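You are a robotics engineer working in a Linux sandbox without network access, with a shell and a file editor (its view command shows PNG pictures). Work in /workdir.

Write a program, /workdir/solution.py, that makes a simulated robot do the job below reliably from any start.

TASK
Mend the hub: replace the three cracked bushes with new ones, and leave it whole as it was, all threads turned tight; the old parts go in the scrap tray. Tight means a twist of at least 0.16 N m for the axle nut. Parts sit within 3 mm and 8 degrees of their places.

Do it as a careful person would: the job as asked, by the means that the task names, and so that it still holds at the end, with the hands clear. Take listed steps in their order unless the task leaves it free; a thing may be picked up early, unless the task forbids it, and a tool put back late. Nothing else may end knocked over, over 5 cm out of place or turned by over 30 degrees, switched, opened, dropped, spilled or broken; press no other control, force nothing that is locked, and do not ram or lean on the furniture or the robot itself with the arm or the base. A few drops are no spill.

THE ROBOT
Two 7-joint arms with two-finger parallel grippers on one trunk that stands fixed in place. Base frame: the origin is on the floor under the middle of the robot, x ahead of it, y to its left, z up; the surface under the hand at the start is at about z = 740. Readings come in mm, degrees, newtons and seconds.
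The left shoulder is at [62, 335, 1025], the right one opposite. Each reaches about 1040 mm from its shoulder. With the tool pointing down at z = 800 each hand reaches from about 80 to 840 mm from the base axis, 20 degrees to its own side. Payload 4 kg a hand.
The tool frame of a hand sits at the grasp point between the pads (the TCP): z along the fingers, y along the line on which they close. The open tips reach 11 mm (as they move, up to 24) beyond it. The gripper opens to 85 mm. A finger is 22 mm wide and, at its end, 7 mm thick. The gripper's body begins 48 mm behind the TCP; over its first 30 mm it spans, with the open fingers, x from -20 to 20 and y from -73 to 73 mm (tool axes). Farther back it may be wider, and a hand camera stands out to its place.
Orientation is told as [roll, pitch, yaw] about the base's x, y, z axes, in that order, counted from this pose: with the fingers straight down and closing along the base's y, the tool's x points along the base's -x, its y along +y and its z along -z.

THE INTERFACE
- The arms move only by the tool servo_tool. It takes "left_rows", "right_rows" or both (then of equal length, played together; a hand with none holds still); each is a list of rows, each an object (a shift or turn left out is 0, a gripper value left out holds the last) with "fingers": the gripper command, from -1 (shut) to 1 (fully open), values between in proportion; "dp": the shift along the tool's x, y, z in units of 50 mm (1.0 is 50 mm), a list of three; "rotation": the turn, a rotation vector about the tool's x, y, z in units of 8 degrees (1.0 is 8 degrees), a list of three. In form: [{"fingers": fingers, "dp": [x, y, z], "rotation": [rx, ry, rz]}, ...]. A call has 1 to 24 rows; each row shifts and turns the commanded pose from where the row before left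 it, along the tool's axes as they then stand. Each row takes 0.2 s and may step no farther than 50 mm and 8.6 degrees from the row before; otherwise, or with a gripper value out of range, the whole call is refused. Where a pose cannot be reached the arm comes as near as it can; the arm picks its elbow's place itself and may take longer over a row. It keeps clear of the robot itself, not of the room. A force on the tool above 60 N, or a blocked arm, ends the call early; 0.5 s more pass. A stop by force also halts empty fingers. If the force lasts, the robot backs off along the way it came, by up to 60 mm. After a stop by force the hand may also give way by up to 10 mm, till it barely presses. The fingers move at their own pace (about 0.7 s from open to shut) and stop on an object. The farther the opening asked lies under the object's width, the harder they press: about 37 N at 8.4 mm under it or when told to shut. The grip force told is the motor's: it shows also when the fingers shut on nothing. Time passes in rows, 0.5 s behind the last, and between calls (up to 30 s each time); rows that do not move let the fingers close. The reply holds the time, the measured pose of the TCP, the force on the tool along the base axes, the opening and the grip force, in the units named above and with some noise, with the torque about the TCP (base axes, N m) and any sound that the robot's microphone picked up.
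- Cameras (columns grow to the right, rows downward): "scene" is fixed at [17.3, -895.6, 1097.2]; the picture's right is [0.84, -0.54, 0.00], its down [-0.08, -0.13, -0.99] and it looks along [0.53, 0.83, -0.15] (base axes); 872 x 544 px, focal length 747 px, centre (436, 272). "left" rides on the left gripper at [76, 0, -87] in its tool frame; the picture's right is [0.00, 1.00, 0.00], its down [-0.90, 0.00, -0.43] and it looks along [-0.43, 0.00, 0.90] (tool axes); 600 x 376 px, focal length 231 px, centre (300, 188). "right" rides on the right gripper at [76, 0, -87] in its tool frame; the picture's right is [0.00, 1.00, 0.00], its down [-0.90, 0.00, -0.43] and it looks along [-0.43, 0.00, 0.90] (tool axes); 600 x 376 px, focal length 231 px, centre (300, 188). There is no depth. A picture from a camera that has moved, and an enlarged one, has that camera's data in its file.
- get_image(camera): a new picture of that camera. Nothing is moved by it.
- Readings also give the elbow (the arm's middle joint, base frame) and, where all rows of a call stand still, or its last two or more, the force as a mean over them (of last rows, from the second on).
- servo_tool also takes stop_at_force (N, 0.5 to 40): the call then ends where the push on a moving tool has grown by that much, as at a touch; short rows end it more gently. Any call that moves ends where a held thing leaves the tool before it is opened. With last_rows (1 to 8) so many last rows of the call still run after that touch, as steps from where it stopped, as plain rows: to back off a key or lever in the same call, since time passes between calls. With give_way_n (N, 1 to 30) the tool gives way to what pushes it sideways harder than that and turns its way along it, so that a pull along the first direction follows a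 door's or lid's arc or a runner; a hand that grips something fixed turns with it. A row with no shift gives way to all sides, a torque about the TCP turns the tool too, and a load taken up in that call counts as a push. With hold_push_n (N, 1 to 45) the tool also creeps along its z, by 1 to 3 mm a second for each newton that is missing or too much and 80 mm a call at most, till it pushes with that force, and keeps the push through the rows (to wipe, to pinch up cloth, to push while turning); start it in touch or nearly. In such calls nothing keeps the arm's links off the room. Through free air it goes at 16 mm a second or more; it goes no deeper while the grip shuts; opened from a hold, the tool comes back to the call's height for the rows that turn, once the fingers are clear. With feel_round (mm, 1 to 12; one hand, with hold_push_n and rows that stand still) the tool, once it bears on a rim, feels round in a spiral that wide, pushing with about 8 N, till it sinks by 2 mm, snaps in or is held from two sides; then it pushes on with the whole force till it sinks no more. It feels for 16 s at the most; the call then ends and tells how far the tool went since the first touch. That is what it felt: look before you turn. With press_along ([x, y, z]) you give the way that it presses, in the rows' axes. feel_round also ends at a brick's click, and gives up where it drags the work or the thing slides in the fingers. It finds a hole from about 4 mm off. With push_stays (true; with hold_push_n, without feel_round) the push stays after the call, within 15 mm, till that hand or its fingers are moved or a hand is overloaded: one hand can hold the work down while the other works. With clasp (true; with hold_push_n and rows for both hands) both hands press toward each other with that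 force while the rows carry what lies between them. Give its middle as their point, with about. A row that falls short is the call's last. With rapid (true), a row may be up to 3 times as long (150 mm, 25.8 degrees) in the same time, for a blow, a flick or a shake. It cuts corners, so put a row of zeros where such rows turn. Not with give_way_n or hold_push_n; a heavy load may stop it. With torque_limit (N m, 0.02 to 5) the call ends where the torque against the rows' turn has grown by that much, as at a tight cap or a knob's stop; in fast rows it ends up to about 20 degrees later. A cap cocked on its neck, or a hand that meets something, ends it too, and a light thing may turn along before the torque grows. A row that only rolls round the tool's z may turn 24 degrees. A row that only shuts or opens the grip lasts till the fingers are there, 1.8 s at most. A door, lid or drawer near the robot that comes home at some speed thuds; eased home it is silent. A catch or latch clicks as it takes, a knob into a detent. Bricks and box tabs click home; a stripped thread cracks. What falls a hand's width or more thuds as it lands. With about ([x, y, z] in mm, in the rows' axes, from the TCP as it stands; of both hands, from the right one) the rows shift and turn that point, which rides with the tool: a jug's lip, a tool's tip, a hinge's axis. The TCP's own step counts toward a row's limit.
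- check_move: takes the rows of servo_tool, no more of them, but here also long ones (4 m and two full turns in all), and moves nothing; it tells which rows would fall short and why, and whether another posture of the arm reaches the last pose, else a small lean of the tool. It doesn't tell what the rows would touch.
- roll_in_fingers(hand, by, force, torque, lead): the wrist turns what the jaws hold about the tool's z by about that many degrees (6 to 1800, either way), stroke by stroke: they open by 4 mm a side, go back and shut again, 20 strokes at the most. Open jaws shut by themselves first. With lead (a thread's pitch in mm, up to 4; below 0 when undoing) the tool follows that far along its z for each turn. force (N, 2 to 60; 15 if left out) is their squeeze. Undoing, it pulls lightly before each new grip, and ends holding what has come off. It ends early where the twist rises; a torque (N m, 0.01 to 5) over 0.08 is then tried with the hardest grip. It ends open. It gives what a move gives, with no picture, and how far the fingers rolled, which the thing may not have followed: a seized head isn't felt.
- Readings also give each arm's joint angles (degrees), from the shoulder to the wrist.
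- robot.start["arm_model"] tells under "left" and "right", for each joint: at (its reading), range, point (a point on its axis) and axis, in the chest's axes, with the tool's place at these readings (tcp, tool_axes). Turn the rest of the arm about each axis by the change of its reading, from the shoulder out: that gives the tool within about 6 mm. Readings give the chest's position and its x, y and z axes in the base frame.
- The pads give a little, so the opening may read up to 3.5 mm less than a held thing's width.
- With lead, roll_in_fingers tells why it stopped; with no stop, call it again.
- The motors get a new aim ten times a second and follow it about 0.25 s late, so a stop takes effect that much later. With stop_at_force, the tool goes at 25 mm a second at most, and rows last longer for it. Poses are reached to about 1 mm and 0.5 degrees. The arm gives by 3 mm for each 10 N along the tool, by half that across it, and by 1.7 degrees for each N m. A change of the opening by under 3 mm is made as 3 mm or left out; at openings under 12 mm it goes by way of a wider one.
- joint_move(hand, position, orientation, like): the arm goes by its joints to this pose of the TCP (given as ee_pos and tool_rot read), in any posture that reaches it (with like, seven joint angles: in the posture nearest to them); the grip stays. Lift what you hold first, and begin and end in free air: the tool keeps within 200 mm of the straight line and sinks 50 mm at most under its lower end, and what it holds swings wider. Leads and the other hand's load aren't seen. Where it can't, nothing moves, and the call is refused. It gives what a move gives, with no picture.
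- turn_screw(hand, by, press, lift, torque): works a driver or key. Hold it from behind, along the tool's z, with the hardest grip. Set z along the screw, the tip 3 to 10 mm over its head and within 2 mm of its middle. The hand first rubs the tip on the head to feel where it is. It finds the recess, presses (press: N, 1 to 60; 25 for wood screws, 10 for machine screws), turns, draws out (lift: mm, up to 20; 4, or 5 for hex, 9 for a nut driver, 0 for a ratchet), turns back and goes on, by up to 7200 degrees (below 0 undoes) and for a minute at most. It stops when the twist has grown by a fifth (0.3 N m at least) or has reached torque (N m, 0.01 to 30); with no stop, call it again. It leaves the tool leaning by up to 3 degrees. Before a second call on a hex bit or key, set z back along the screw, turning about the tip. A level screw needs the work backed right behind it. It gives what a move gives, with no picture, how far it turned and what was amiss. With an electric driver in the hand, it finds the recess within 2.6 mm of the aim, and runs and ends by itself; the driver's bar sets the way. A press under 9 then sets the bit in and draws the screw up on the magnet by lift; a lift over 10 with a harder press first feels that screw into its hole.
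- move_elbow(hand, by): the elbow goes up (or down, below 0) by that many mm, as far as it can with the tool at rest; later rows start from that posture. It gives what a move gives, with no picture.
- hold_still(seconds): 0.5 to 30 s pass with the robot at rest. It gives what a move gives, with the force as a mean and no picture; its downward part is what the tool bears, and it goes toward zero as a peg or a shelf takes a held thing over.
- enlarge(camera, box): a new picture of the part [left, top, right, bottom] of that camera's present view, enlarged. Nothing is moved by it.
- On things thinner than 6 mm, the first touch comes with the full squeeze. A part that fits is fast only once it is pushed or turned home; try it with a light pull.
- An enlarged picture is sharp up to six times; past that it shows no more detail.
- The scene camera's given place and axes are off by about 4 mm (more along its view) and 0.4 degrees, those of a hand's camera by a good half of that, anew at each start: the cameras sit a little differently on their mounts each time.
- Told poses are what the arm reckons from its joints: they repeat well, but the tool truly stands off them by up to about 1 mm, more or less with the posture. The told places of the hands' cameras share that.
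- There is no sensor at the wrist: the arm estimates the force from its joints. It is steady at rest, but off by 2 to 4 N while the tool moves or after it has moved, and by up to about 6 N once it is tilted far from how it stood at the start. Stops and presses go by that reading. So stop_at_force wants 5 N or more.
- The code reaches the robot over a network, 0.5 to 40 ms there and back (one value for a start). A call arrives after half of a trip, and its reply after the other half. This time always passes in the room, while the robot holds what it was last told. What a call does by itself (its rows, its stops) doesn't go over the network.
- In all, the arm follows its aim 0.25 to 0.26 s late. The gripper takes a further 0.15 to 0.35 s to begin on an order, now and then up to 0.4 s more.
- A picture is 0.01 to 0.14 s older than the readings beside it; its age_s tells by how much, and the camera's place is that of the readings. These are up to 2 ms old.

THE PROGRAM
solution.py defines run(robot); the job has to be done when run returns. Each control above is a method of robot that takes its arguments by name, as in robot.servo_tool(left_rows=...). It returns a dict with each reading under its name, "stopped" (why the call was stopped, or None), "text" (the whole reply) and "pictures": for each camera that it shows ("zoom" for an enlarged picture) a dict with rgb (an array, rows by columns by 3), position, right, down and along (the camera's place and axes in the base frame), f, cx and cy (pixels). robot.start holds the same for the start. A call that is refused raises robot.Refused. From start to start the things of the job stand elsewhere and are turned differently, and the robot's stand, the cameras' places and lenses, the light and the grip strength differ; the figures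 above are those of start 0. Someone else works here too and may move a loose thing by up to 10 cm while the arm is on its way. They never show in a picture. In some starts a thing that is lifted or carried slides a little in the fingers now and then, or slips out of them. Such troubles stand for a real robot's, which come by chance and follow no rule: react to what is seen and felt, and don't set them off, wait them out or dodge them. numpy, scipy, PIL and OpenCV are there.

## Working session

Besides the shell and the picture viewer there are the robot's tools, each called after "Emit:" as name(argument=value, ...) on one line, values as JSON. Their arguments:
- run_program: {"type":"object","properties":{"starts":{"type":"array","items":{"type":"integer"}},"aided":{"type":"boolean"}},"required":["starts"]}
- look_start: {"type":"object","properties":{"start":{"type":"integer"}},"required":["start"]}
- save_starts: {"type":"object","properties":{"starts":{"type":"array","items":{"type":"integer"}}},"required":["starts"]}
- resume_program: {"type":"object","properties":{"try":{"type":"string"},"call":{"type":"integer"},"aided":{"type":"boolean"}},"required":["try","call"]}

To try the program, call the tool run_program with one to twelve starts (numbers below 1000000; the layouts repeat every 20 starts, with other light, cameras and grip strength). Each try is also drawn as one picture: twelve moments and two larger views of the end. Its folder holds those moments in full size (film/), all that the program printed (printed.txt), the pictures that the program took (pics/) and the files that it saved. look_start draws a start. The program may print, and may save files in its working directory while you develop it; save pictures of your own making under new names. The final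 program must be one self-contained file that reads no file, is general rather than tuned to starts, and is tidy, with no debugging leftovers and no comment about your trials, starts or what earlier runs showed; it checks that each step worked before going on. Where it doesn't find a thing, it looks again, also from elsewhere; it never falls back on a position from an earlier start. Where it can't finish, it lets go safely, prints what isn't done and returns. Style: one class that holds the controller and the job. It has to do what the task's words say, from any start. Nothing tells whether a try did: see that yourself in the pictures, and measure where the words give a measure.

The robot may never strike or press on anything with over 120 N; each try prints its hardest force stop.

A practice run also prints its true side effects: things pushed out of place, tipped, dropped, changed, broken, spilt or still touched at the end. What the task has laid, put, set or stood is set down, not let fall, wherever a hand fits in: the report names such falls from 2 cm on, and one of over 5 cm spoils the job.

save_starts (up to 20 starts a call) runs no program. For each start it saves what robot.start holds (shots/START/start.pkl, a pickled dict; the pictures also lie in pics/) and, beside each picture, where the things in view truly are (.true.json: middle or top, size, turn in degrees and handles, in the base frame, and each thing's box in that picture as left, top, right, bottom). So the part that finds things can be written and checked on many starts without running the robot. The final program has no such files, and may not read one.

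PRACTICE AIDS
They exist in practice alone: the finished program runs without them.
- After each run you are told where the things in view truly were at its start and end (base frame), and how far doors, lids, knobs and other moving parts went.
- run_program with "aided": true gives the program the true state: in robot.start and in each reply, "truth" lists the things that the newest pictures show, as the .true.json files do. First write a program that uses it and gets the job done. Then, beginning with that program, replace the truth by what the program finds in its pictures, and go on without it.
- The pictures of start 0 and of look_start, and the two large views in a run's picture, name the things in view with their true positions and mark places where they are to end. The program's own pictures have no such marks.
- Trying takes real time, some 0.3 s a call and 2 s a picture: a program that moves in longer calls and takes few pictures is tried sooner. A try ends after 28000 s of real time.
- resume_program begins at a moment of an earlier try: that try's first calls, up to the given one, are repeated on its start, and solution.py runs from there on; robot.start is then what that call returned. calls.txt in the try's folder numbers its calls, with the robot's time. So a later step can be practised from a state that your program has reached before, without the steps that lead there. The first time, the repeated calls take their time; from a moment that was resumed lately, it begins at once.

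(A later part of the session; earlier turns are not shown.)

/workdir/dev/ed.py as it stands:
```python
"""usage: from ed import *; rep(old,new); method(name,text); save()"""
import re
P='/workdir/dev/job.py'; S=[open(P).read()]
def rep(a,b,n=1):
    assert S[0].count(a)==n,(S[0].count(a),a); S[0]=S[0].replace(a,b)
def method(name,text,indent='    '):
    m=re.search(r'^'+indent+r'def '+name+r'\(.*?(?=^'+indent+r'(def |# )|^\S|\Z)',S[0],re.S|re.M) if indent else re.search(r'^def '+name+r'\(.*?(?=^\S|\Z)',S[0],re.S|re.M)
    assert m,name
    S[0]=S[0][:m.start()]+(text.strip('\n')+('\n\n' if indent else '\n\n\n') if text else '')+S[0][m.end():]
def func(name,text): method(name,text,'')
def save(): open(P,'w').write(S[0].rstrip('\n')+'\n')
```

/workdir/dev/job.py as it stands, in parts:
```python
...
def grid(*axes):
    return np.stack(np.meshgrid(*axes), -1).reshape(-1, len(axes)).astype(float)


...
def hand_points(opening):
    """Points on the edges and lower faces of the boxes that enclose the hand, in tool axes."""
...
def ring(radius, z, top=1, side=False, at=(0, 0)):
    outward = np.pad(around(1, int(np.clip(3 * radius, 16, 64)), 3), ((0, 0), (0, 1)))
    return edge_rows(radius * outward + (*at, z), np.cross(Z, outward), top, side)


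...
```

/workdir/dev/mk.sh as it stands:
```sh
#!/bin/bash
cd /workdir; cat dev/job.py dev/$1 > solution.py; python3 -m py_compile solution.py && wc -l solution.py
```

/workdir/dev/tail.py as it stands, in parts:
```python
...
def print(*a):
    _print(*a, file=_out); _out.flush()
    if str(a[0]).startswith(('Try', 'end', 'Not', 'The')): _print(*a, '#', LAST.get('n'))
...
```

Emit:
run_program(starts=[200,201,202,203,204,205,206,207,208,209])

```text
start 200: the program ran to its end; ended at 712 s after 376 calls; force stops 0; side effects: none; picture: runs/035_start200/film.png
truly, at the start (base frame, mm): damper bush middle [487.0, 70.0, 765.0], turned -179.0 degrees; damper bush middle [460.0, -26.0, 765.0], turned -30.0 degrees; damper bush middle [559.0, -257.0, 765.0], turned -97.0 degrees; damper bush middle [424.0, -224.0, 825.0], turned -90.0 degrees; sprocket carrier middle [453.0, -195.0, 844.0], turned -90.0 degrees; axle collar middle [453.0, -195.0, 876.0], turned -90.0 degrees; thick washer middle [453.0, -195.0, 886.0], turned -90.0 degrees; axle nut middle [453.0, -195.0, 894.0], turned -90.0 degrees; scrap top [378.0, -7.0, 756.0], turned -89.0 degrees; rear hub middle [453.0, -195.0, 828.0], turned -90.0 degrees; scrap tray middle [378.0, -7.0, 767.0], turned -89.0 degrees; rear hub board middle [428.0, -195.0, 750.0], turned -90.0 degrees; rear hub leaflet middle [750.0, -210.0, 873.0], turned -81.0 degrees
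truly, at the end (base frame, mm): damper bush middle [482.0, -224.0, 825.0], turned -179.0 degrees; damper bush middle [424.0, -166.0, 825.0], turned -82.0 degrees; damper bush middle [482.0, -166.0, 825.0], turned -157.0 degrees; damper bush middle [424.0, -224.0, 825.0], turned -90.0 degrees; sprocket carrier middle [453.0, -195.0, 844.0], turned -90.0 degrees; axle collar middle [453.0, -195.0, 876.0], turned -15.0 degrees; thick washer middle [453.0, -195.0, 886.0], turned -1.0 degrees; axle nut middle [453.0, -195.0, 894.0], turned 117.0 degrees; cracked bush middle [378.0, -8.0, 769.0], turned -134.0 degrees; cracked bush middle [379.0, 29.0, 769.0], turned -45.0 degrees; cracked bush middle [378.0, -43.0, 769.0], turned -124.0 degrees; scrap top [378.0, -7.0, 756.0], turned -89.0 degrees; rear hub middle [453.0, -195.0, 828.0], turned -90.0 degrees; rear hub board middle [428.0, -195.0, 750.0], turned -90.0 degrees; scrap tray middle [378.0, -7.0, 767.0], turned -89.0 degrees; rear hub leaflet middle [750.0, -210.0, 873.0], turned -81.0 degrees
Trying to put the carrier back: the carrier left the fingers
The hub is mended.

start 201: the program ran to its end; ended at 622 s after 359 calls; force stops 0; side effects: none; picture: runs/035_start201/film.png
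truly, at the start (base frame, mm): damper bush middle [473.0, 73.0, 765.0], turned 53.0 degrees; damper bush middle [445.0, 131.0, 765.0], turned 138.0 degrees; damper bush middle [342.0, -101.0, 765.0], turned 66.0 degrees; sprocket carrier middle [453.0, -145.0, 844.0], turned -90.0 degrees; axle collar middle [453.0, -145.0, 876.0], turned -90.0 degrees; thick washer middle [453.0, -145.0, 886.0], turned -90.0 degrees; axle nut middle [453.0, -145.0, 894.0], turned -90.0 degrees; cracked bush middle [482.0, -116.0, 825.0], turned -90.0 degrees; cracked bush middle [424.0, -116.0, 825.0], turned -90.0 degrees; scrap top [333.0, 50.0, 756.0], turned -90.0 degrees; scrap tray middle [333.0, 50.0, 767.0], turned -90.0 degrees; rear hub middle [453.0, -145.0, 828.0], turned -90.0 degrees; rear hub board middle [428.0, -145.0, 750.0], turned -90.0 degrees; rear hub leaflet middle [710.0, -108.0, 873.0], turned -91.0 degrees
truly, at the end (base frame, mm): damper bush middle [482.0, -174.0, 825.0], turned 53.0 degrees; damper bush middle [424.0, -116.0, 825.0], turned 168.0 degrees; damper bush middle [482.0, -116.0, 825.0], turned -10.0 degrees; sprocket carrier middle [453.0, -145.0, 844.0], turned -90.0 degrees; axle collar middle [452.0, -145.0, 876.0], turned 46.0 degrees; thick washer middle [453.0, -145.0, 886.0], turned -74.0 degrees; axle nut middle [453.0, -145.0, 894.0], turned 68.0 degrees; cracked bush middle [332.0, 50.0, 769.0], turned -135.0 degrees; cracked bush middle [332.0, 15.0, 769.0], turned -45.0 degrees; cracked bush middle [332.0, 89.0, 769.0], turned -117.0 degrees; scrap top [333.0, 50.0, 756.0], turned -90.0 degrees; rear hub middle [453.0, -145.0, 828.0], turned -90.0 degrees; rear hub board middle [428.0, -145.0, 750.0], turned -90.0 degrees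; scrap tray middle [333.0, 50.0, 767.0], turned -90.0 degrees; rear hub leaflet middle [710.0, -108.0, 873.0], turned -91.0 degrees
The hub is mended.

start 202: the program ran to its end; ended at 632 s after 360 calls; force stops 0; side effects: none; picture: runs/035_start202/film.png
truly, at the start (base frame, mm): damper bush middle [514.0, 161.0, 753.0], turned 132.0 degrees; damper bush middle [571.0, 78.0, 765.0], turned -46.0 degrees; damper bush middle [556.0, -24.0, 765.0], turned -36.0 degrees; sprocket carrier middle [503.0, -145.0, 844.0], turned -90.0 degrees; axle collar middle [503.0, -145.0, 876.0], turned -90.0 degrees; thick washer middle [503.0, -145.0, 886.0], turned -90.0 degrees; axle nut middle [503.0, -145.0, 894.0], turned -90.0 degrees; cracked bush middle [532.0, -116.0, 825.0], turned -90.0 degrees; cracked bush middle [474.0, -116.0, 825.0], turned -90.0 degrees; scrap top [408.0, 5.0, 756.0], turned -7.0 degrees; rear hub middle [503.0, -145.0, 828.0], turned -90.0 degrees; scrap tray middle [408.0, 5.0, 767.0], turned -7.0 degrees; rear hub board middle [478.0, -145.0, 750.0], turned -90.0 degrees; rear hub leaflet middle [803.0, -186.0, 873.0], turned -101.0 degrees
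truly, at the end (base frame, mm): damper bush middle [473.0, -117.0, 825.0], turned 177.0 degrees; damper bush middle [531.0, -174.0, 825.0], turned -46.0 degrees; damper bush middle [531.0, -116.0, 825.0], turned 9.0 degrees; sprocket carrier middle [502.0, -146.0, 844.0], turned -90.0 degrees; axle collar middle [502.0, -146.0, 876.0], turned -89.0 degrees; thick washer middle [502.0, -146.0, 886.0], turned -121.0 degrees; axle nut middle [502.0, -145.0, 894.0], turned 110.0 degrees; cracked bush middle [409.0, 5.0, 769.0], turned -90.0 degrees; cracked bush middle [371.0, 9.0, 769.0], turned -135.0 degrees; cracked bush middle [443.0, 0.0, 769.0], turned -30.0 degrees; scrap top [408.0, 5.0, 756.0], turned -7.0 degrees; rear hub middle [502.0, -145.0, 828.0], turned -90.0 degrees; rear hub board middle [478.0, -145.0, 750.0], turned -90.0 degrees; scrap tray middle [408.0, 5.0, 767.0], turned -7.0 degrees; rear hub leaflet middle [803.0, -186.0, 873.0], turned -101.0 degrees
The hub is mended.

start 203: the program ran to its end; ended at 351 s after 290 calls; force stops 0; side effects: none; picture: runs/035_start203/film.png
truly, at the start (base frame, mm): damper bush middle [557.0, -104.0, 765.0], turned -9.0 degrees; damper bush middle [456.0, 159.0, 765.0], turned 33.0 degrees; damper bush middle [443.0, 26.0, 765.0], turned -56.0 degrees; sprocket carrier middle [453.0, -95.0, 844.0], turned -90.0 degrees; axle collar middle [453.0, -95.0, 876.0], turned -90.0 degrees; thick washer middle [453.0, -95.0, 886.0], turned -90.0 degrees; axle nut middle [453.0, -95.0, 894.0], turned -90.0 degrees; cracked bush middle [482.0, -66.0, 825.0], turned -90.0 degrees; cracked bush middle [424.0, -66.0, 825.0], turned -90.0 degrees; scrap top [333.0, 100.0, 756.0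], turned -90.0 degrees; rear hub middle [453.0, -95.0, 828.0], turned -90.0 degrees; scrap tray middle [333.0, 100.0, 767.0], turned -90.0 degrees; rear hub board middle [428.0, -95.0, 750.0], turned -90.0 degrees
truly, at the end (base frame, mm): damper bush middle [557.0, -103.0, 765.0], turned -8.0 degrees; damper bush middle [456.0, 160.0, 765.0], turned 33.0 degrees; damper bush middle [443.0, 27.0, 765.0], turned -56.0 degrees; damper bush middle [424.0, -123.0, 825.0], turned -90.0 degrees; sprocket carrier middle [490.0, -286.0, 776.0], turned 65.0 degrees; axle collar middle [569.0, -205.0, 760.0], turned -108.0 degrees; thick washer middle [416.0, -221.0, 754.0], turned 30.0 degrees; axle nut middle [304.0, -47.0, 758.0], turned 161.0 degrees; cracked bush middle [482.0, -123.0, 825.0], turned -89.0 degrees; cracked bush middle [482.0, -65.0, 825.0], turned -90.0 degrees; cracked bush middle [424.0, -65.0, 825.0], turned -90.0 degrees; scrap top [333.0, 101.0, 756.0], turned -90.0 degrees; rear hub middle [453.0, -94.0, 828.0], turned -90.0 degrees; rear hub board middle [428.0, -94.0, 750.0], turned -90.0 degrees; scrap tray middle [333.0, 101.0, 767.0], turned -90.0 degrees; rear hub leaflet middle [741.0, -38.0, 873.0], turned -100.0 degrees
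Trying to take the carrier off: the carrier left the fingers
Trying to take the carrier off: the carrier is not to be found
Trying to take the carrier off: the carrier is not to be found
Trying to take the carrier off: the carrier is not to be found
Trying to take the carrier off: the carrier is not to be found
Trying to take the carrier off: the carrier is not to be found
Not done: take the carrier off; inspect the bushes; scrap cracked bush 1; scrap cracked bush 2; scrap cracked bush 3; fit new bush 1; fit new bush 2; fit new bush 3; put the carrier back; put the collar back; put the washer back; tighten the nut; see cracked bush 1 in the tray; see cracked bush 2 in the tray; see cracked bush 3 in the tray

start 204: the program ran to its end; ended at 666 s after 400 calls; force stops 0; side effects: none; picture: runs/035_start204/film.png
truly, at the start (base frame, mm): damper bush middle [653.0, 112.0, 765.0], turned 45.0 degrees; damper bush middle [663.0, 58.0, 765.0], turned 45.0 degrees; damper bush middle [673.0, -124.0, 765.0], turned -119.0 degrees; sprocket carrier middle [553.0, -95.0, 844.0], turned -90.0 degrees; axle collar middle [553.0, -95.0, 876.0], turned -90.0 degrees; thick washer middle [553.0, -95.0, 886.0], turned -90.0 degrees; axle nut middle [553.0, -95.0, 894.0], turned -90.0 degrees; cracked bush middle [524.0, -66.0, 825.0], turned -90.0 degrees; scrap top [433.0, 100.0, 756.0], turned -90.0 degrees; rear hub middle [553.0, -95.0, 828.0], turned -90.0 degrees; rear hub board middle [528.0, -95.0, 750.0], turned -90.0 degrees; scrap tray middle [433.0, 100.0, 767.0], turned -90.0 degrees
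truly, at the end (base frame, mm): damper bush middle [581.0, -66.0, 825.0], turned 165.0 degrees; damper bush middle [582.0, -124.0, 825.0], turned -54.0 degrees; damper bush middle [523.0, -65.0, 825.0], turned -135.0 degrees; sprocket carrier middle [553.0, -95.0, 844.0], turned -90.0 degrees; axle collar middle [553.0, -94.0, 876.0], turned -90.0 degrees; thick washer middle [553.0, -95.0, 886.0], turned -90.0 degrees; axle nut middle [552.0, -95.0, 894.0], turned 111.0 degrees; cracked bush middle [433.0, 100.0, 769.0], turned -138.0 degrees; cracked bush middle [433.0, 65.0, 769.0], turned -45.0 degrees; cracked bush middle [431.0, 139.0, 769.0], turned -120.0 degrees; scrap top [433.0, 100.0, 756.0], turned -90.0 degrees; rear hub middle [552.0, -95.0, 828.0], turned -90.0 degrees; rear hub board middle [527.0, -95.0, 750.0], turned -90.0 degrees; scrap tray middle [433.0, 100.0, 767.0], turned -90.0 degrees; rear hub leaflet middle [833.0, -120.0, 873.0], turned -83.0 degrees
Trying to lay the collar aside: the collar left the fingers
Trying to fit new bush 3: the new bush left the fingers
Trying to put the carrier back: the carrier left the fingers
The hub is mended.

start 205: the program ran to its end; ended at 750 s after 383 calls; force stops 0; side effects: none; picture: runs/035_start205/film.png
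truly, at the start (base frame, mm): damper bush middle [503.0, 188.0, 765.0], turned 94.0 degrees; damper bush middle [497.0, 267.0, 754.0], turned 5.0 degrees; damper bush middle [584.0, 264.0, 754.0], turned 1.0 degrees; sprocket carrier middle [503.0, -45.0, 844.0], turned -90.0 degrees; axle collar middle [503.0, -45.0, 876.0], turned -90.0 degrees; thick washer middle [503.0, -45.0, 886.0], turned -90.0 degrees; axle nut middle [503.0, -45.0, 894.0], turned -90.0 degrees; scrap top [383.0, 150.0, 756.0], turned -90.0 degrees; scrap tray middle [383.0, 150.0, 767.0], turned -90.0 degrees; rear hub middle [503.0, -45.0, 828.0], turned -90.0 degrees; rear hub board middle [478.0, -45.0, 750.0], turned -90.0 degrees
truly, at the end (base frame, mm): damper bush middle [474.0, -16.0, 825.0], turned 20.0 degrees; damper bush middle [532.0, -16.0, 825.0], turned 57.0 degrees; damper bush middle [532.0, -74.0, 825.0], turned 38.0 degrees; sprocket carrier middle [503.0, -45.0, 844.0], turned -90.0 degrees; axle collar middle [503.0, -45.0, 876.0], turned -105.0 degrees; thick washer middle [503.0, -44.0, 886.0], turned -91.0 degrees; axle nut middle [503.0, -45.0, 894.0], turned 117.0 degrees; cracked bush middle [383.0, 149.0, 769.0], turned -135.0 degrees; cracked bush middle [382.0, 189.0, 769.0], turned -45.0 degrees; cracked bush middle [384.0, 115.0, 769.0], turned -120.0 degrees; scrap top [383.0, 150.0, 756.0], turned -90.0 degrees; rear hub middle [503.0, -45.0, 828.0], turned -90.0 degrees; rear hub board middle [478.0, -45.0, 750.0], turned -90.0 degrees; scrap tray middle [383.0, 150.0, 767.0], turned -90.0 degrees; rear hub leaflet middle [770.0, 42.0, 873.0], turned -95.0 degrees
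The hub is mended.

start 206: the program ran to its end; ended at 624 s after 352 calls; force stops 0; side effects: none; picture: runs/035_start206/film.png
truly, at the start (base frame, mm): damper bush middle [574.0, 20.0, 765.0], turned 16.0 degrees; damper bush middle [343.0, 23.0, 765.0], turned -99.0 degrees; damper bush middle [491.0, 189.0, 765.0], turned 125.0 degrees; sprocket carrier middle [453.0, 5.0, 844.0], turned -90.0 degrees; axle collar middle [453.0, 5.0, 876.0], turned -90.0 degrees; thick washer middle [453.0, 5.0, 886.0], turned -90.0 degrees; axle nut middle [453.0, 5.0, 894.0], turned -90.0 degrees; scrap top [333.0, 200.0, 756.0], turned -90.0 degrees; rear hub middle [453.0, 5.0, 828.0], turned -90.0 degrees; rear hub board middle [428.0, 5.0, 750.0], turned -90.0 degrees; scrap tray middle [333.0, 200.0, 767.0], turned -90.0 degrees
truly, at the end (base frame, mm): damper bush middle [425.0, 34.0, 825.0], turned -13.0 degrees; damper bush middle [483.0, 35.0, 825.0], turned -83.0 degrees; damper bush middle [483.0, -24.0, 825.0], turned 125.0 degrees; sprocket carrier middle [454.0, 5.0, 844.0], turned -90.0 degrees; axle collar middle [454.0, 5.0, 876.0], turned -106.0 degrees; thick washer middle [454.0, 5.0, 886.0], turned -106.0 degrees; axle nut middle [454.0, 5.0, 894.0], turned 67.0 degrees; cracked bush middle [334.0, 200.0, 769.0], turned -135.0 degrees; cracked bush middle [333.0, 239.0, 769.0], turned -45.0 degrees; cracked bush middle [334.0, 165.0, 769.0], turned -120.0 degrees; scrap top [334.0, 200.0, 756.0], turned -90.0 degrees; rear hub middle [454.0, 5.0, 828.0], turned -90.0 degrees; rear hub board middle [428.0, 5.0, 750.0], turned -90.0 degrees; scrap tray middle [334.0, 200.0, 767.0], turned -90.0 degrees; blue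 work shirt middle [518.0, 543.0, 788.0], its own corners (two of the hem, then the upper outer ends) [[511.0, 637.0, 748.0], [537.0, 532.0, 746.0], [389.0, 625.0, 756.0], [579.0, 611.0, 745.0]], the middle of its top edge [483.0, 432.0, 748.0], 12% lying open; orange washing basket middle [495.0, 535.0, 782.0], turned -91.0 degrees
The hub is mended.

start 207: the program ran to its end; ended at 624 s after 376 calls; force stops 0; side effects: none; picture: runs/035_start207/film.png
truly, at the start (base frame, mm): damper bush middle [579.0, -164.0, 765.0], turned -158.0 degrees; damper bush middle [539.0, -70.0, 765.0], turned -46.0 degrees; damper bush middle [461.0, 113.0, 754.0], turned 178.0 degrees; sprocket carrier middle [453.0, -195.0, 844.0], turned -90.0 degrees; axle collar middle [453.0, -195.0, 876.0], turned -90.0 degrees; thick washer middle [453.0, -195.0, 886.0], turned -90.0 degrees; axle nut middle [453.0, -195.0, 894.0], turned -90.0 degrees; scrap top [333.0, 0.0, 756.0], turned -90.0 degrees; scrap tray middle [333.0, 0.0, 767.0], turned -90.0 degrees; rear hub middle [453.0, -195.0, 828.0], turned -90.0 degrees
truly, at the end (base frame, mm): damper bush middle [425.0, -166.0, 825.0], turned 172.0 degrees; damper bush middle [483.0, -166.0, 825.0], turned -76.0 degrees; damper bush middle [483.0, -224.0, 825.0], turned -85.0 degrees; sprocket carrier middle [454.0, -195.0, 844.0], turned -90.0 degrees; axle collar middle [453.0, -195.0, 876.0], turned -150.0 degrees; thick washer middle [453.0, -195.0, 886.0], turned -90.0 degrees; axle nut middle [454.0, -195.0, 894.0], turned 121.0 degrees; cracked bush middle [335.0, 0.0, 769.0], turned -135.0 degrees; cracked bush middle [334.0, -36.0, 769.0], turned -45.0 degrees; cracked bush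 middle [333.0, 37.0, 769.0], turned -120.0 degrees; scrap top [334.0, 0.0, 756.0], turned -90.0 degrees; rear hub middle [454.0, -195.0, 828.0], turned -90.0 degrees; rear hub board middle [429.0, -195.0, 750.0], turned -90.0 degrees; scrap tray middle [334.0, 0.0, 767.0], turned -90.0 degrees; rear hub leaflet middle [742.0, -137.0, 873.0], turned -96.0 degrees
The hub is mended.

start 208: the program ran to its end; ended at 640 s after 357 calls; force stops 0; side effects: none; picture: runs/035_start208/film.png
truly, at the start (base frame, mm): damper bush middle [504.0, 256.0, 753.0], turned 178.0 degrees; damper bush middle [621.0, 0.0, 765.0], turned 147.0 degrees; damper bush middle [565.0, 89.0, 765.0], turned 120.0 degrees; sprocket carrier middle [503.0, -45.0, 844.0], turned -90.0 degrees; axle collar middle [503.0, -45.0, 876.0], turned -90.0 degrees; thick washer middle [503.0, -45.0, 886.0], turned -90.0 degrees; axle nut middle [503.0, -45.0, 894.0], turned -90.0 degrees; cracked bush middle [474.0, -16.0, 825.0], turned -90.0 degrees; scrap top [404.0, 127.0, 756.0], turned -86.0 degrees; rear hub middle [503.0, -45.0, 828.0], turned -90.0 degrees; scrap tray middle [404.0, 127.0, 767.0], turned -86.0 degrees; rear hub board middle [478.0, -45.0, 750.0], turned -90.0 degrees
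truly, at the end (base frame, mm): damper bush middle [474.0, -16.0, 825.0], turned 42.0 degrees; damper bush middle [532.0, -74.0, 825.0], turned 117.0 degrees; damper bush middle [532.0, -16.0, 825.0], turned 75.0 degrees; sprocket carrier middle [503.0, -45.0, 844.0], turned -90.0 degrees; axle collar middle [502.0, -45.0, 876.0], turned -106.0 degrees; thick washer middle [503.0, -45.0, 886.0], turned -91.0 degrees; axle nut middle [502.0, -45.0, 894.0], turned 119.0 degrees; cracked bush middle [403.0, 127.0, 769.0], turned -120.0 degrees; cracked bush middle [401.0, 165.0, 769.0], turned -45.0 degrees; cracked bush middle [406.0, 92.0, 769.0], turned -120.0 degrees; scrap top [404.0, 127.0, 756.0], turned -86.0 degrees; rear hub middle [502.0, -45.0, 828.0], turned -90.0 degrees; rear hub board middle [478.0, -45.0, 750.0], turned -90.0 degrees; scrap tray middle [404.0, 127.0, 767.0], turned -86.0 degrees; rear hub leaflet middle [793.0, -64.0, 873.0], turned -79.0 degrees
The hub is mended.

start 209: the program ran to its end; ended at 716 s after 383 calls; force stops 0; side effects: none; picture: runs/035_start209/film.png
truly, at the start (base frame, mm): damper bush middle [572.0, 91.0, 765.0], turned 47.0 degrees; damper bush middle [602.0, 197.0, 765.0], turned -168.0 degrees; damper bush middle [611.0, -116.0, 765.0], turned 119.0 degrees; sprocket carrier middle [503.0, -45.0, 844.0], turned -90.0 degrees; axle collar middle [503.0, -45.0, 876.0], turned -90.0 degrees; thick washer middle [503.0, -45.0, 886.0], turned -90.0 degrees; axle nut middle [503.0, -45.0, 894.0], turned -90.0 degrees; cracked bush middle [474.0, -16.0, 825.0], turned -90.0 degrees; scrap top [417.0, 125.0, 756.0], turned 127.0 degrees; rear hub middle [503.0, -45.0, 828.0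], turned -90.0 degrees; rear hub board middle [478.0, -45.0, 750.0], turned -90.0 degrees; scrap tray middle [417.0, 125.0, 767.0], turned 127.0 degrees
truly, at the end (base frame, mm): damper bush middle [474.0, -16.0, 825.0], turned -28.0 degrees; damper bush middle [531.0, -74.0, 825.0], turned -42.0 degrees; damper bush middle [532.0, -16.0, 825.0], turned 44.0 degrees; sprocket carrier middle [502.0, -46.0, 844.0], turned -90.0 degrees; axle collar middle [502.0, -45.0, 876.0], turned -104.0 degrees; thick washer middle [502.0, -45.0, 886.0], turned -90.0 degrees; axle nut middle [503.0, -45.0, 894.0], turned 117.0 degrees; cracked bush middle [417.0, 126.0, 769.0], turned -89.0 degrees; cracked bush middle [396.0, 154.0, 769.0], turned 164.0 degrees; cracked bush middle [439.0, 96.0, 769.0], turned -90.0 degrees; scrap top [417.0, 125.0, 756.0], turned 127.0 degrees; rear hub middle [503.0, -45.0, 828.0], turned -90.0 degrees; rear hub board middle [478.0, -45.0, 750.0], turned -90.0 degrees; scrap tray middle [417.0, 125.0, 767.0], turned 127.0 degrees; rear hub leaflet middle [773.0, -21.0, 873.0], turned -90.0 degrees; blue work shirt middle [573.0, 498.0, 788.0], its own corners (two of the hem, then the upper outer ends) [[522.0, 578.0, 748.0], [595.0, 498.0, 746.0], [420.0, 508.0, 756.0], [594.0, 588.0, 745.0]], the middle of its top edge [595.0, 384.0, 748.0], 12% lying open
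Trying to take the carrier off: the carrier left the fingers
Trying to fit new bush 3: the fingers missed the new bush
The hub is mended.
```

```bash
cd /workdir/runs; ls 035_start203 | head; ls 035_start203/pics | wc -l; sed -n 95,135p 035_start203/calls.txt | cut -c1-260
```

```text
calls.txt
film
film.png
pics
printed.txt
solution.py
372
95 188.9 s servo_tool
96 188.9 s enlarge
97 191.8 s servo_tool
98 191.8 s enlarge
99 192.8 s servo_tool
100 192.8 s enlarge
101 193.8 s servo_tool
102 195.5 s servo_tool
103 196.6 s servo_tool
104 198.4 s servo_tool
105 199.4 s servo_tool
106 200.2 s servo_tool
107 201.5 s servo_tool
108 202.9 s servo_tool
109 202.9 s enlarge
110 209.2 s servo_tool
111 209.2 s get_image
112 209.3 s enlarge
113 210.0 s enlarge
114 210.7 s enlarge
115 211.3 s enlarge
116 212.0 s enlarge
117 212.7 s enlarge
118 215.0 s servo_tool
119 215.1 s enlarge
120 215.7 s enlarge
121 216.4 s enlarge
122 217.0 s enlarge
123 217.4 s enlarge
124 217.9 s enlarge
125 220.6 s servo_tool
126 220.7 s enlarge
127 221.3 s enlarge
128 221.8 s enlarge
129 222.4 s enlarge
130 222.8 s enlarge
131 223.5 s enlarge
132 227.2 s servo_tool
133 227.3 s enlarge
134 227.9 s enlarge
135 228.5 s enlarge
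```

View /workdir/runs/035_start203/film.png

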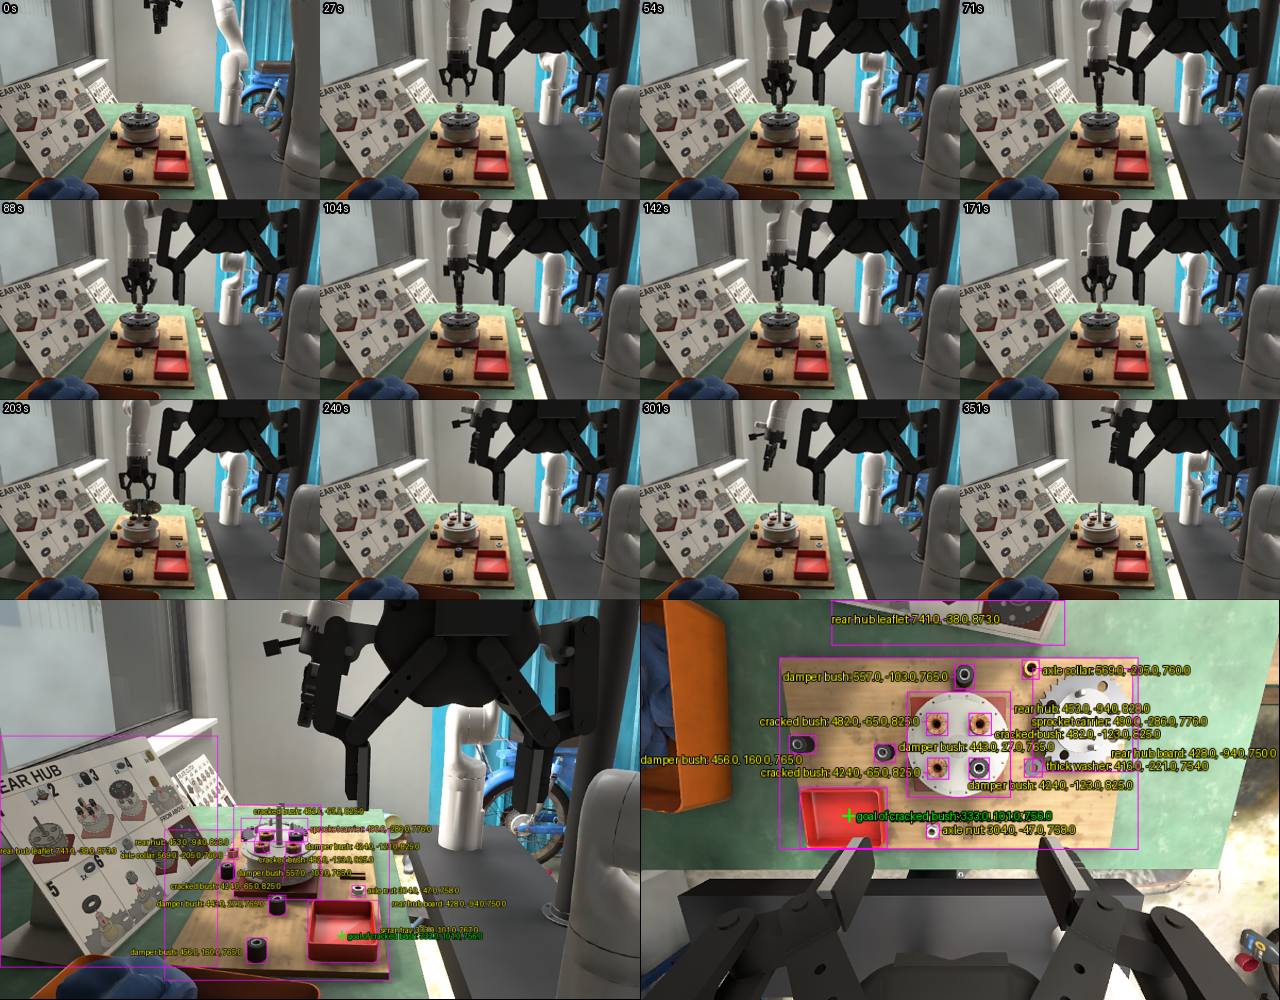

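```bash
cd /workdir/runs; ls 035_start203/pics | sed -n 1,60p | tr '\n' ' '; echo; cat 035_start203/printed.txt | head; ls 035_start203/film; grep -l "carrier left" 0*/dev.txt 0*/printed.txt 2>/dev/null; echo; grep -h "left the fingers" 02[5-9]*/printed.txt 03[0-2]*/printed.txt 035*/printed.txt | grep -v injected | sed 's/#.*//' | sort | uniq -c; ls -d 02[5-9]* 03[0-2]* 035* | wc -l
```

```text
000_left.json 000_left.png 000_right.json 000_right.png 000_scene.json 000_scene.png 005_right.json 005_right.png 007_right.json 007_right.png 008_zoom.json 008_zoom.png 009_zoom.json 009_zoom.png 010_zoom.json 010_zoom.png 011_zoom.json 011_zoom.png 013_zoom.json 013_zoom.png 014_zoom.json 014_zoom.png 015_zoom.json 015_zoom.png 016_zoom.json 016_zoom.png 017_zoom.json 017_zoom.png 018_zoom.json 018_zoom.png 019_zoom.json 019_zoom.png 023_zoom.json 023_zoom.png 025_zoom.json 025_zoom.png 028_zoom.json 028_zoom.png 030_zoom.json 030_zoom.png 068_zoom.json 068_zoom.png 076_zoom.json 076_zoom.png 080_zoom.json 080_zoom.png 090_zoom.json 090_zoom.png 098_zoom.json 098_zoom.png 103_zoom.json 103_zoom.png 113_zoom.json 113_zoom.png 120_zoom.json 120_zoom.png 123_zoom.json 123_zoom.png 125_zoom.json 125_zoom.png 
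Trying to take the carrier off: the carrier left the fingers
Trying to take the carrier off: the carrier is not to be found
Trying to take the carrier off: the carrier is not to be found
Trying to take the carrier off: the carrier is not to be found
Trying to take the carrier off: the carrier is not to be found
Trying to take the carrier off: the carrier is not to be found
Not done: take the carrier off; inspect the bushes; scrap cracked bush 1; scrap cracked bush 2; scrap cracked bush 3; fit new bush 1; fit new bush 2; fit new bush 3; put the carrier back; put the collar back; put the washer back; tighten the nut; see cracked bush 1 in the tray; see cracked bush 2 in the tray; see cracked bush 3 in the tray
00_0s.png
01_27s.png
02_54s.png
03_71s.png
04_88s.png
05_104s.png
06_142s.png
07_171s.png
08_203s.png
09_240s.png
10_301s.png
11_351s.png
032_start108/dev.txt
034_start122/dev.txt
034_start125/dev.txt
034_start127/dev.txt
032_start108/printed.txt
034_start122/printed.txt
034_start125/printed.txt
034_start127/printed.txt
035_start200/printed.txt
035_start203/printed.txt
035_start204/printed.txt
035_start209/printed.txt

      1 Trying to fit new bush 2: the new bush left the fingers 
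      1 Trying to fit new bush 3: the new bush left the fingers
      1 Trying to lay the collar aside: the collar left the fingers
      2 Trying to put the carrier back: the carrier left the fingers
      1 Trying to put the carrier back: the carrier left the fingers 
      1 Trying to put the collar back: the collar left the fingers 
      2 Trying to take the carrier off: the carrier left the fingers
      1 Trying to tighten the nut: the nut left the fingers 
44
```

```bash
cd /workdir/runs; grep "== [67] " 034_start129/dev.txt; awk '/^(10[0-9]|11[0-9]) /{p=1} /^12[0-9] /{p=0} p' 034_start129/trace.txt | cut -c1-230; grep "== 1[45] " 034_start138/dev.txt
```

```text
== 6 take the carrier off call 94 t 187.2 real 203
== 7 inspect the bushes call 114 t 209.4 real 229
100 servo_tool 6 [('stop_at_force', 8)] t 193.4 p [503.2, -44.5, 880.2] r [0.0, 0.0, -0.4] F [-0.8, -1.2, -0.3] w 56.1 J [0, 59, -71, 82, 56, 78, 107]  
      reach_for goal [503.3, -44.4, 880.6, -0.2, 0.0] err [-0.1, -0.1, -0.4] [0.0, 0.0, -0.2]
101 servo_tool 3 [('stop_at_force', 6)] t 194.6 p [503.2, -44.5, 874.9] r [0.1, 0.0, -0.4] F [-1.3, -0.7, 0.9] w 56.1 J [0, 59, -71, 83, 56, 77, 106]  
      reach_for goal [503.3, -44.4, 874.6, -0.2, 0.0] err [-0.1, -0.1, 0.3] [0.1, -0.0, -0.2]
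102 servo_tool 1 [] t 196.4 p [503.1, -45.2, 875.0] r [0.0, 0.0, -0.4] F [-1.1, -3.1, 1.4] w 43.9 J [0, 59, -70, 83, 56, 78, 106]  
103 servo_tool 2 [] t 197.3 p [502.8, -44.4, 908.2] r [-0.1, 0.0, -0.4] F [0.1, -0.1, -8.0] w 43.9 J [0, 57, -73, 80, 54, 82, 108]  
      pick_up goal [503.3, -44.4, 909.6, -0.2, 0.0] err [-0.5, -0.0, -1.4] [-0.1, 0.0, -0.2]
104 servo_tool 1 [] t 198.2 p [503.1, -44.0, 938.6] r [-0.1, 0.0, -0.4] F [-1.0, -1.2, -6.5] w 43.9 J [0, 55, -74, 77, 52, 85, 110]  
      travel goal [503.3, -44.4, 938.0, -0.2, 0.0] err [-0.2, 0.4, 0.6] [-0.1, 0.0, -0.2]
105 servo_tool 8 [] t 200.3 p [542.1, -242.2, 851.6] r [0.0, 0.1, -15.0] F [-1.3, 0.4, -7.3] w 43.9 J [-26, 58, -71, 92, 57, 72, 109]  
      settle goal [542.3, -242.7, 851.4, -15.2, 0.0] err [-0.2, 0.5, 0.2] [0.0, 0.1, 0.2]
106 servo_tool 2 [('stop_at_force', 10)] t 201.2 p [542.3, -243.0, 842.3] r [0.0, 0.0, -15.0] F [-0.3, -0.9, -5.7] w 43.9 J [-26, 59, -70, 93, 58, 72, 109]  
      travel goal [542.3, -242.7, 842.5, -15.2, 0.0] err [-0.0, -0.3, -0.2] [0.0, 0.0, 0.2]
108 servo_tool 1 [] t 202.4 p [542.3, -243.3, 843.0] r [-0.1, 0.0, -15.0] F [-0.3, -0.9, -5.7] w 43.9 J [-26, 59, -70, 93, 58, 72, 109]  
      settle goal [542.3, -243.3, 842.4, -15.2, 0.2] err [0.0, -0.0, 0.6] [-0.2, -0.2, 0.2]
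109 servo_tool 6 [('stop_at_force', 8)] t 204.2 p [541.7, -243.0, 815.1] r [-0.1, 0.0, -15.5] F [0.7, 0.5, -6.0] w 43.9 J [-25, 61, -68, 94, 60, 69, 107]  
      set_down goal [542.3, -243.3, 815.4, -15.2, 0.2] err [-0.6, 0.3, -0.3] [-0.2, -0.2, -0.3]
110 servo_tool 10 [('stop_at_force', 6)] t 206.7 p [542.2, -243.3, 806.9] r [-0.1, 0.0, -15.6] F [-0.3, -0.2, -4.5] w 43.9 J [-25, 62, -68, 94, 62, 69, 106] stopped in row 10 (right hand): the force on the tool changed by as much 
      set_down goal [542.3, -243.3, 801.4, -15.2, 0.2] err [-0.1, -0.0, 5.5] [-0.2, -0.2, -0.4]
111 servo_tool 1 [] t 207.8 p [542.4, -243.2, 807.2] r [0.0, 0.0, -15.6] F [-0.1, -0.1, 0.4] w 56.8 J [-25, 62, -68, 94, 62, 69, 106]  
112 servo_tool 2 [] t 208.7 p [541.9, -243.5, 842.1] r [0.0, 0.0, -15.5] F [0.1, -0.6, -1.3] w 56.8 J [-26, 59, -70, 93, 58, 72, 108]  
      release goal [542.3, -243.3, 841.9, -15.2, 0.2] err [-0.4, -0.2, 0.2] [-0.1, -0.2, -0.3]
113 servo_tool 1 [] t 209.4 p [542.1, -243.4, 841.8] r [0.0, 0.0, -15.6] F [0.2, -0.5, -1.5] w 56.8 J [-26, 59, -70, 93, 58, 72, 108]  
      settle goal [542.6, -242.9, 842.0, -15.2, 0.0] err [-0.5, -0.5, -0.2] [0.0, 0.0, -0.4]
115 servo_tool 14 [] t 213.1 p [503.8, -143.8, 916.4] r [0.3, 7.4, -97.6] F [0.5, -0.5, -0.3] w 85.1 J [-17, 42, -60, 94, 36, 61, 31]  
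116 servo_tool 14 [] t 216.4 p [464.8, -44.3, 990.2] r [-0.3, 15.1, 179.7] F [-1.0, -0.8, 0.8] w 85.1 J [17, 24, -34, 94, 29, 59, -62]  
      settle goal [464.5, -44.3, 990.0, -180.0, 15.0] err [0.3, 0.0, 0.2] [0.3, -0.1, -0.2]
118 servo_tool 10 [] t 219.0 p [531.7, -15.2, 885.3] r [0.0, 0.2, -134.9] F [-1.0, 0.7, 0.7] w 40.3 J [13, 50, -43, 73, 34, 70, -12]  
      settle goal [532.1, -15.4, 886.1, -135.0, 0.0] err [-0.4, 0.2, -0.8] [0.1, -0.1, 0.1]
== 14 put the carrier back call 343 t 516.1 real 513
== 15 put the collar back call 362 t 546.0 real 543
```

View /workdir/runs/035_start203/film/08_203s.png

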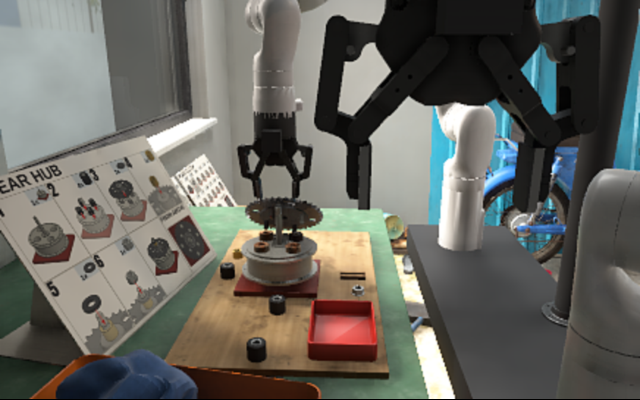

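```bash
cd /workdir; cat > solution.py <<'E'
def run(robot):
    s = robot.start
    print({k: s[k] for k in s if k.startswith('right') or k in ('t', 'stopped')}); print(s['text'][-500:])
E
for s in 200 204 209; do echo $s; python3 - <<E
import re
L=[l.split() for l in open('/workdir/runs/035_start$s/calls.txt') if l[0].isdigit()]
print(' '.join(f"{l[0]}@{l[1]}" for l in L if l[3]=='get_image'))
E
done
```

```text
200
4@14.5 6@17.0 129@223.0 140@233.5 151@245.6 162@255.9 173@271.1 184@283.1 210@322.2 369@705.2 372@706.7 375@707.9
204
4@15.0 6@16.7 138@231.7 149@242.3 160@254.3 171@264.9 182@280.6 193@292.7 247@371.8 393@659.1 396@660.5 399@661.8
209
4@15.0 6@17.1 138@244.7 149@255.1 161@271.3 172@282.0 183@297.9 194@308.9 246@386.0 376@710.7 379@712.1 382@713.3
```

Emit:
resume_program(try="035_start203", call=106)

```text
start 203: the program ran to its end; ended at 200 s after 0 calls; force stops 0; side effects: rh carrier is still touched; picture: runs/036_start203/film.png
truly, at the start (base frame, mm): damper bush middle [557.0, -104.0, 765.0], turned -9.0 degrees; damper bush middle [456.0, 159.0, 765.0], turned 33.0 degrees; damper bush middle [443.0, 26.0, 765.0], turned -56.0 degrees; sprocket carrier middle [453.0, -95.0, 844.0], turned -90.0 degrees; axle collar middle [453.0, -95.0, 876.0], turned -90.0 degrees; thick washer middle [453.0, -95.0, 886.0], turned -90.0 degrees; axle nut middle [453.0, -95.0, 894.0], turned -90.0 degrees; cracked bush middle [482.0, -66.0, 825.0], turned -90.0 degrees; cracked bush middle [424.0, -66.0, 825.0], turned -90.0 degrees; scrap top [333.0, 100.0, 756.0], turned -90.0 degrees; rear hub middle [453.0, -95.0, 828.0], turned -90.0 degrees; scrap tray middle [333.0, 100.0, 767.0], turned -90.0 degrees; rear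 hub board middle [428.0, -95.0, 750.0], turned -90.0 degrees
truly, at the end (base frame, mm): damper bush middle [557.0, -104.0, 765.0], turned -8.0 degrees; damper bush middle [456.0, 159.0, 765.0], turned 33.0 degrees; damper bush middle [443.0, 26.0, 765.0], turned -56.0 degrees; damper bush middle [424.0, -124.0, 825.0], turned -90.0 degrees; sprocket carrier middle [453.0, -95.0, 907.0], turned -90.0 degrees; axle collar middle [557.0, -201.0, 760.0], turned -105.0 degrees; thick washer middle [416.0, -222.0, 754.0], turned 30.0 degrees; axle nut middle [304.0, -47.0, 758.0], turned 161.0 degrees; cracked bush middle [482.0, -124.0, 825.0], turned -90.0 degrees; cracked bush middle [482.0, -66.0, 825.0], turned -90.0 degrees; cracked bush middle [424.0, -66.0, 825.0], turned -90.0 degrees; scrap top [333.0, 100.0, 756.0], turned -90.0 degrees; rear hub middle [453.0, -95.0, 828.0], turned -90.0 degrees; rear hub board middle [428.0, -95.0, 750.0], turned -90.0 degrees; scrap tray middle [333.0, 100.0, 767.0], turned -90.0 degrees; rear hub leaflet middle [741.0, -38.0, 873.0], turned -100.0 degrees
{'stopped': None, 't': 200.2, 'right_ee_pos': [453.6, -95.1, 938.0], 'right_tool_rot': [0.1, 0.1, 90.4], 'right_force': [-0.5, -1.3, -6.4], 'right_ft_torque': [0.15, -0.01, 0.08], 'right_width': 44.0, 'right_finger_force': 35.1, 'right_joint angles': [20.1, 27.3, -15.8, 93.0, 8.2, 61.0, -127.8], 'right_elbow': [242.0, -270.2, 1400.0], "right joints allow a turn about the tool's z of": [110.0, -350.0]}
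3.7, 129.4]
left_elbow: [33.9, 308.1, 1444.0]
right_ee_pos: [453.6, -95.1, 938.0]
right_tool_rot: [0.1, 0.1, 90.4]
right_force: [-0.5, -1.3, -6.4]
right_ft_torque: [0.15, -0.01, 0.08]
right_width: 44.0
right_finger_force: 35.1
right_joint angles: [20.1, 27.3, -15.8, 93.0, 8.2, 61.0, -127.8]
right_elbow: [242.0, -270.2, 1400.0]
right joints allow a turn about the tool's z of: [110.0, -350.0]
chest position: [-0.0, 0.2, 1024.9]
chest axes: [[1.0, 0.0, -0.0001], [0.0, 1.0, 0.0], [0.0001, 0.0, 1.0]]
```

```bash
cd /workdir/dev; python3 - <<'E'
from ed import *
method('outline','''
    def outline(self, opening):
        """Points of the hand and of what it holds, in tool axes."""
        if not self.held:
            return hand_points(opening)
        offset, turn = self.held.hold
        shape = self.held.shape
        sizes = grid(np.arange(shape.radius, 0, -18), np.linspace(-0.5, 0.5, 3) * shape.height)
        return np.vstack([hand_points(opening), offset + np.concatenate([ring(*size)[:, 0] for size in sizes]) @ turn.T])
''')
save()
E
./mk.sh tail.py
```

```text
1255 solution.py
```

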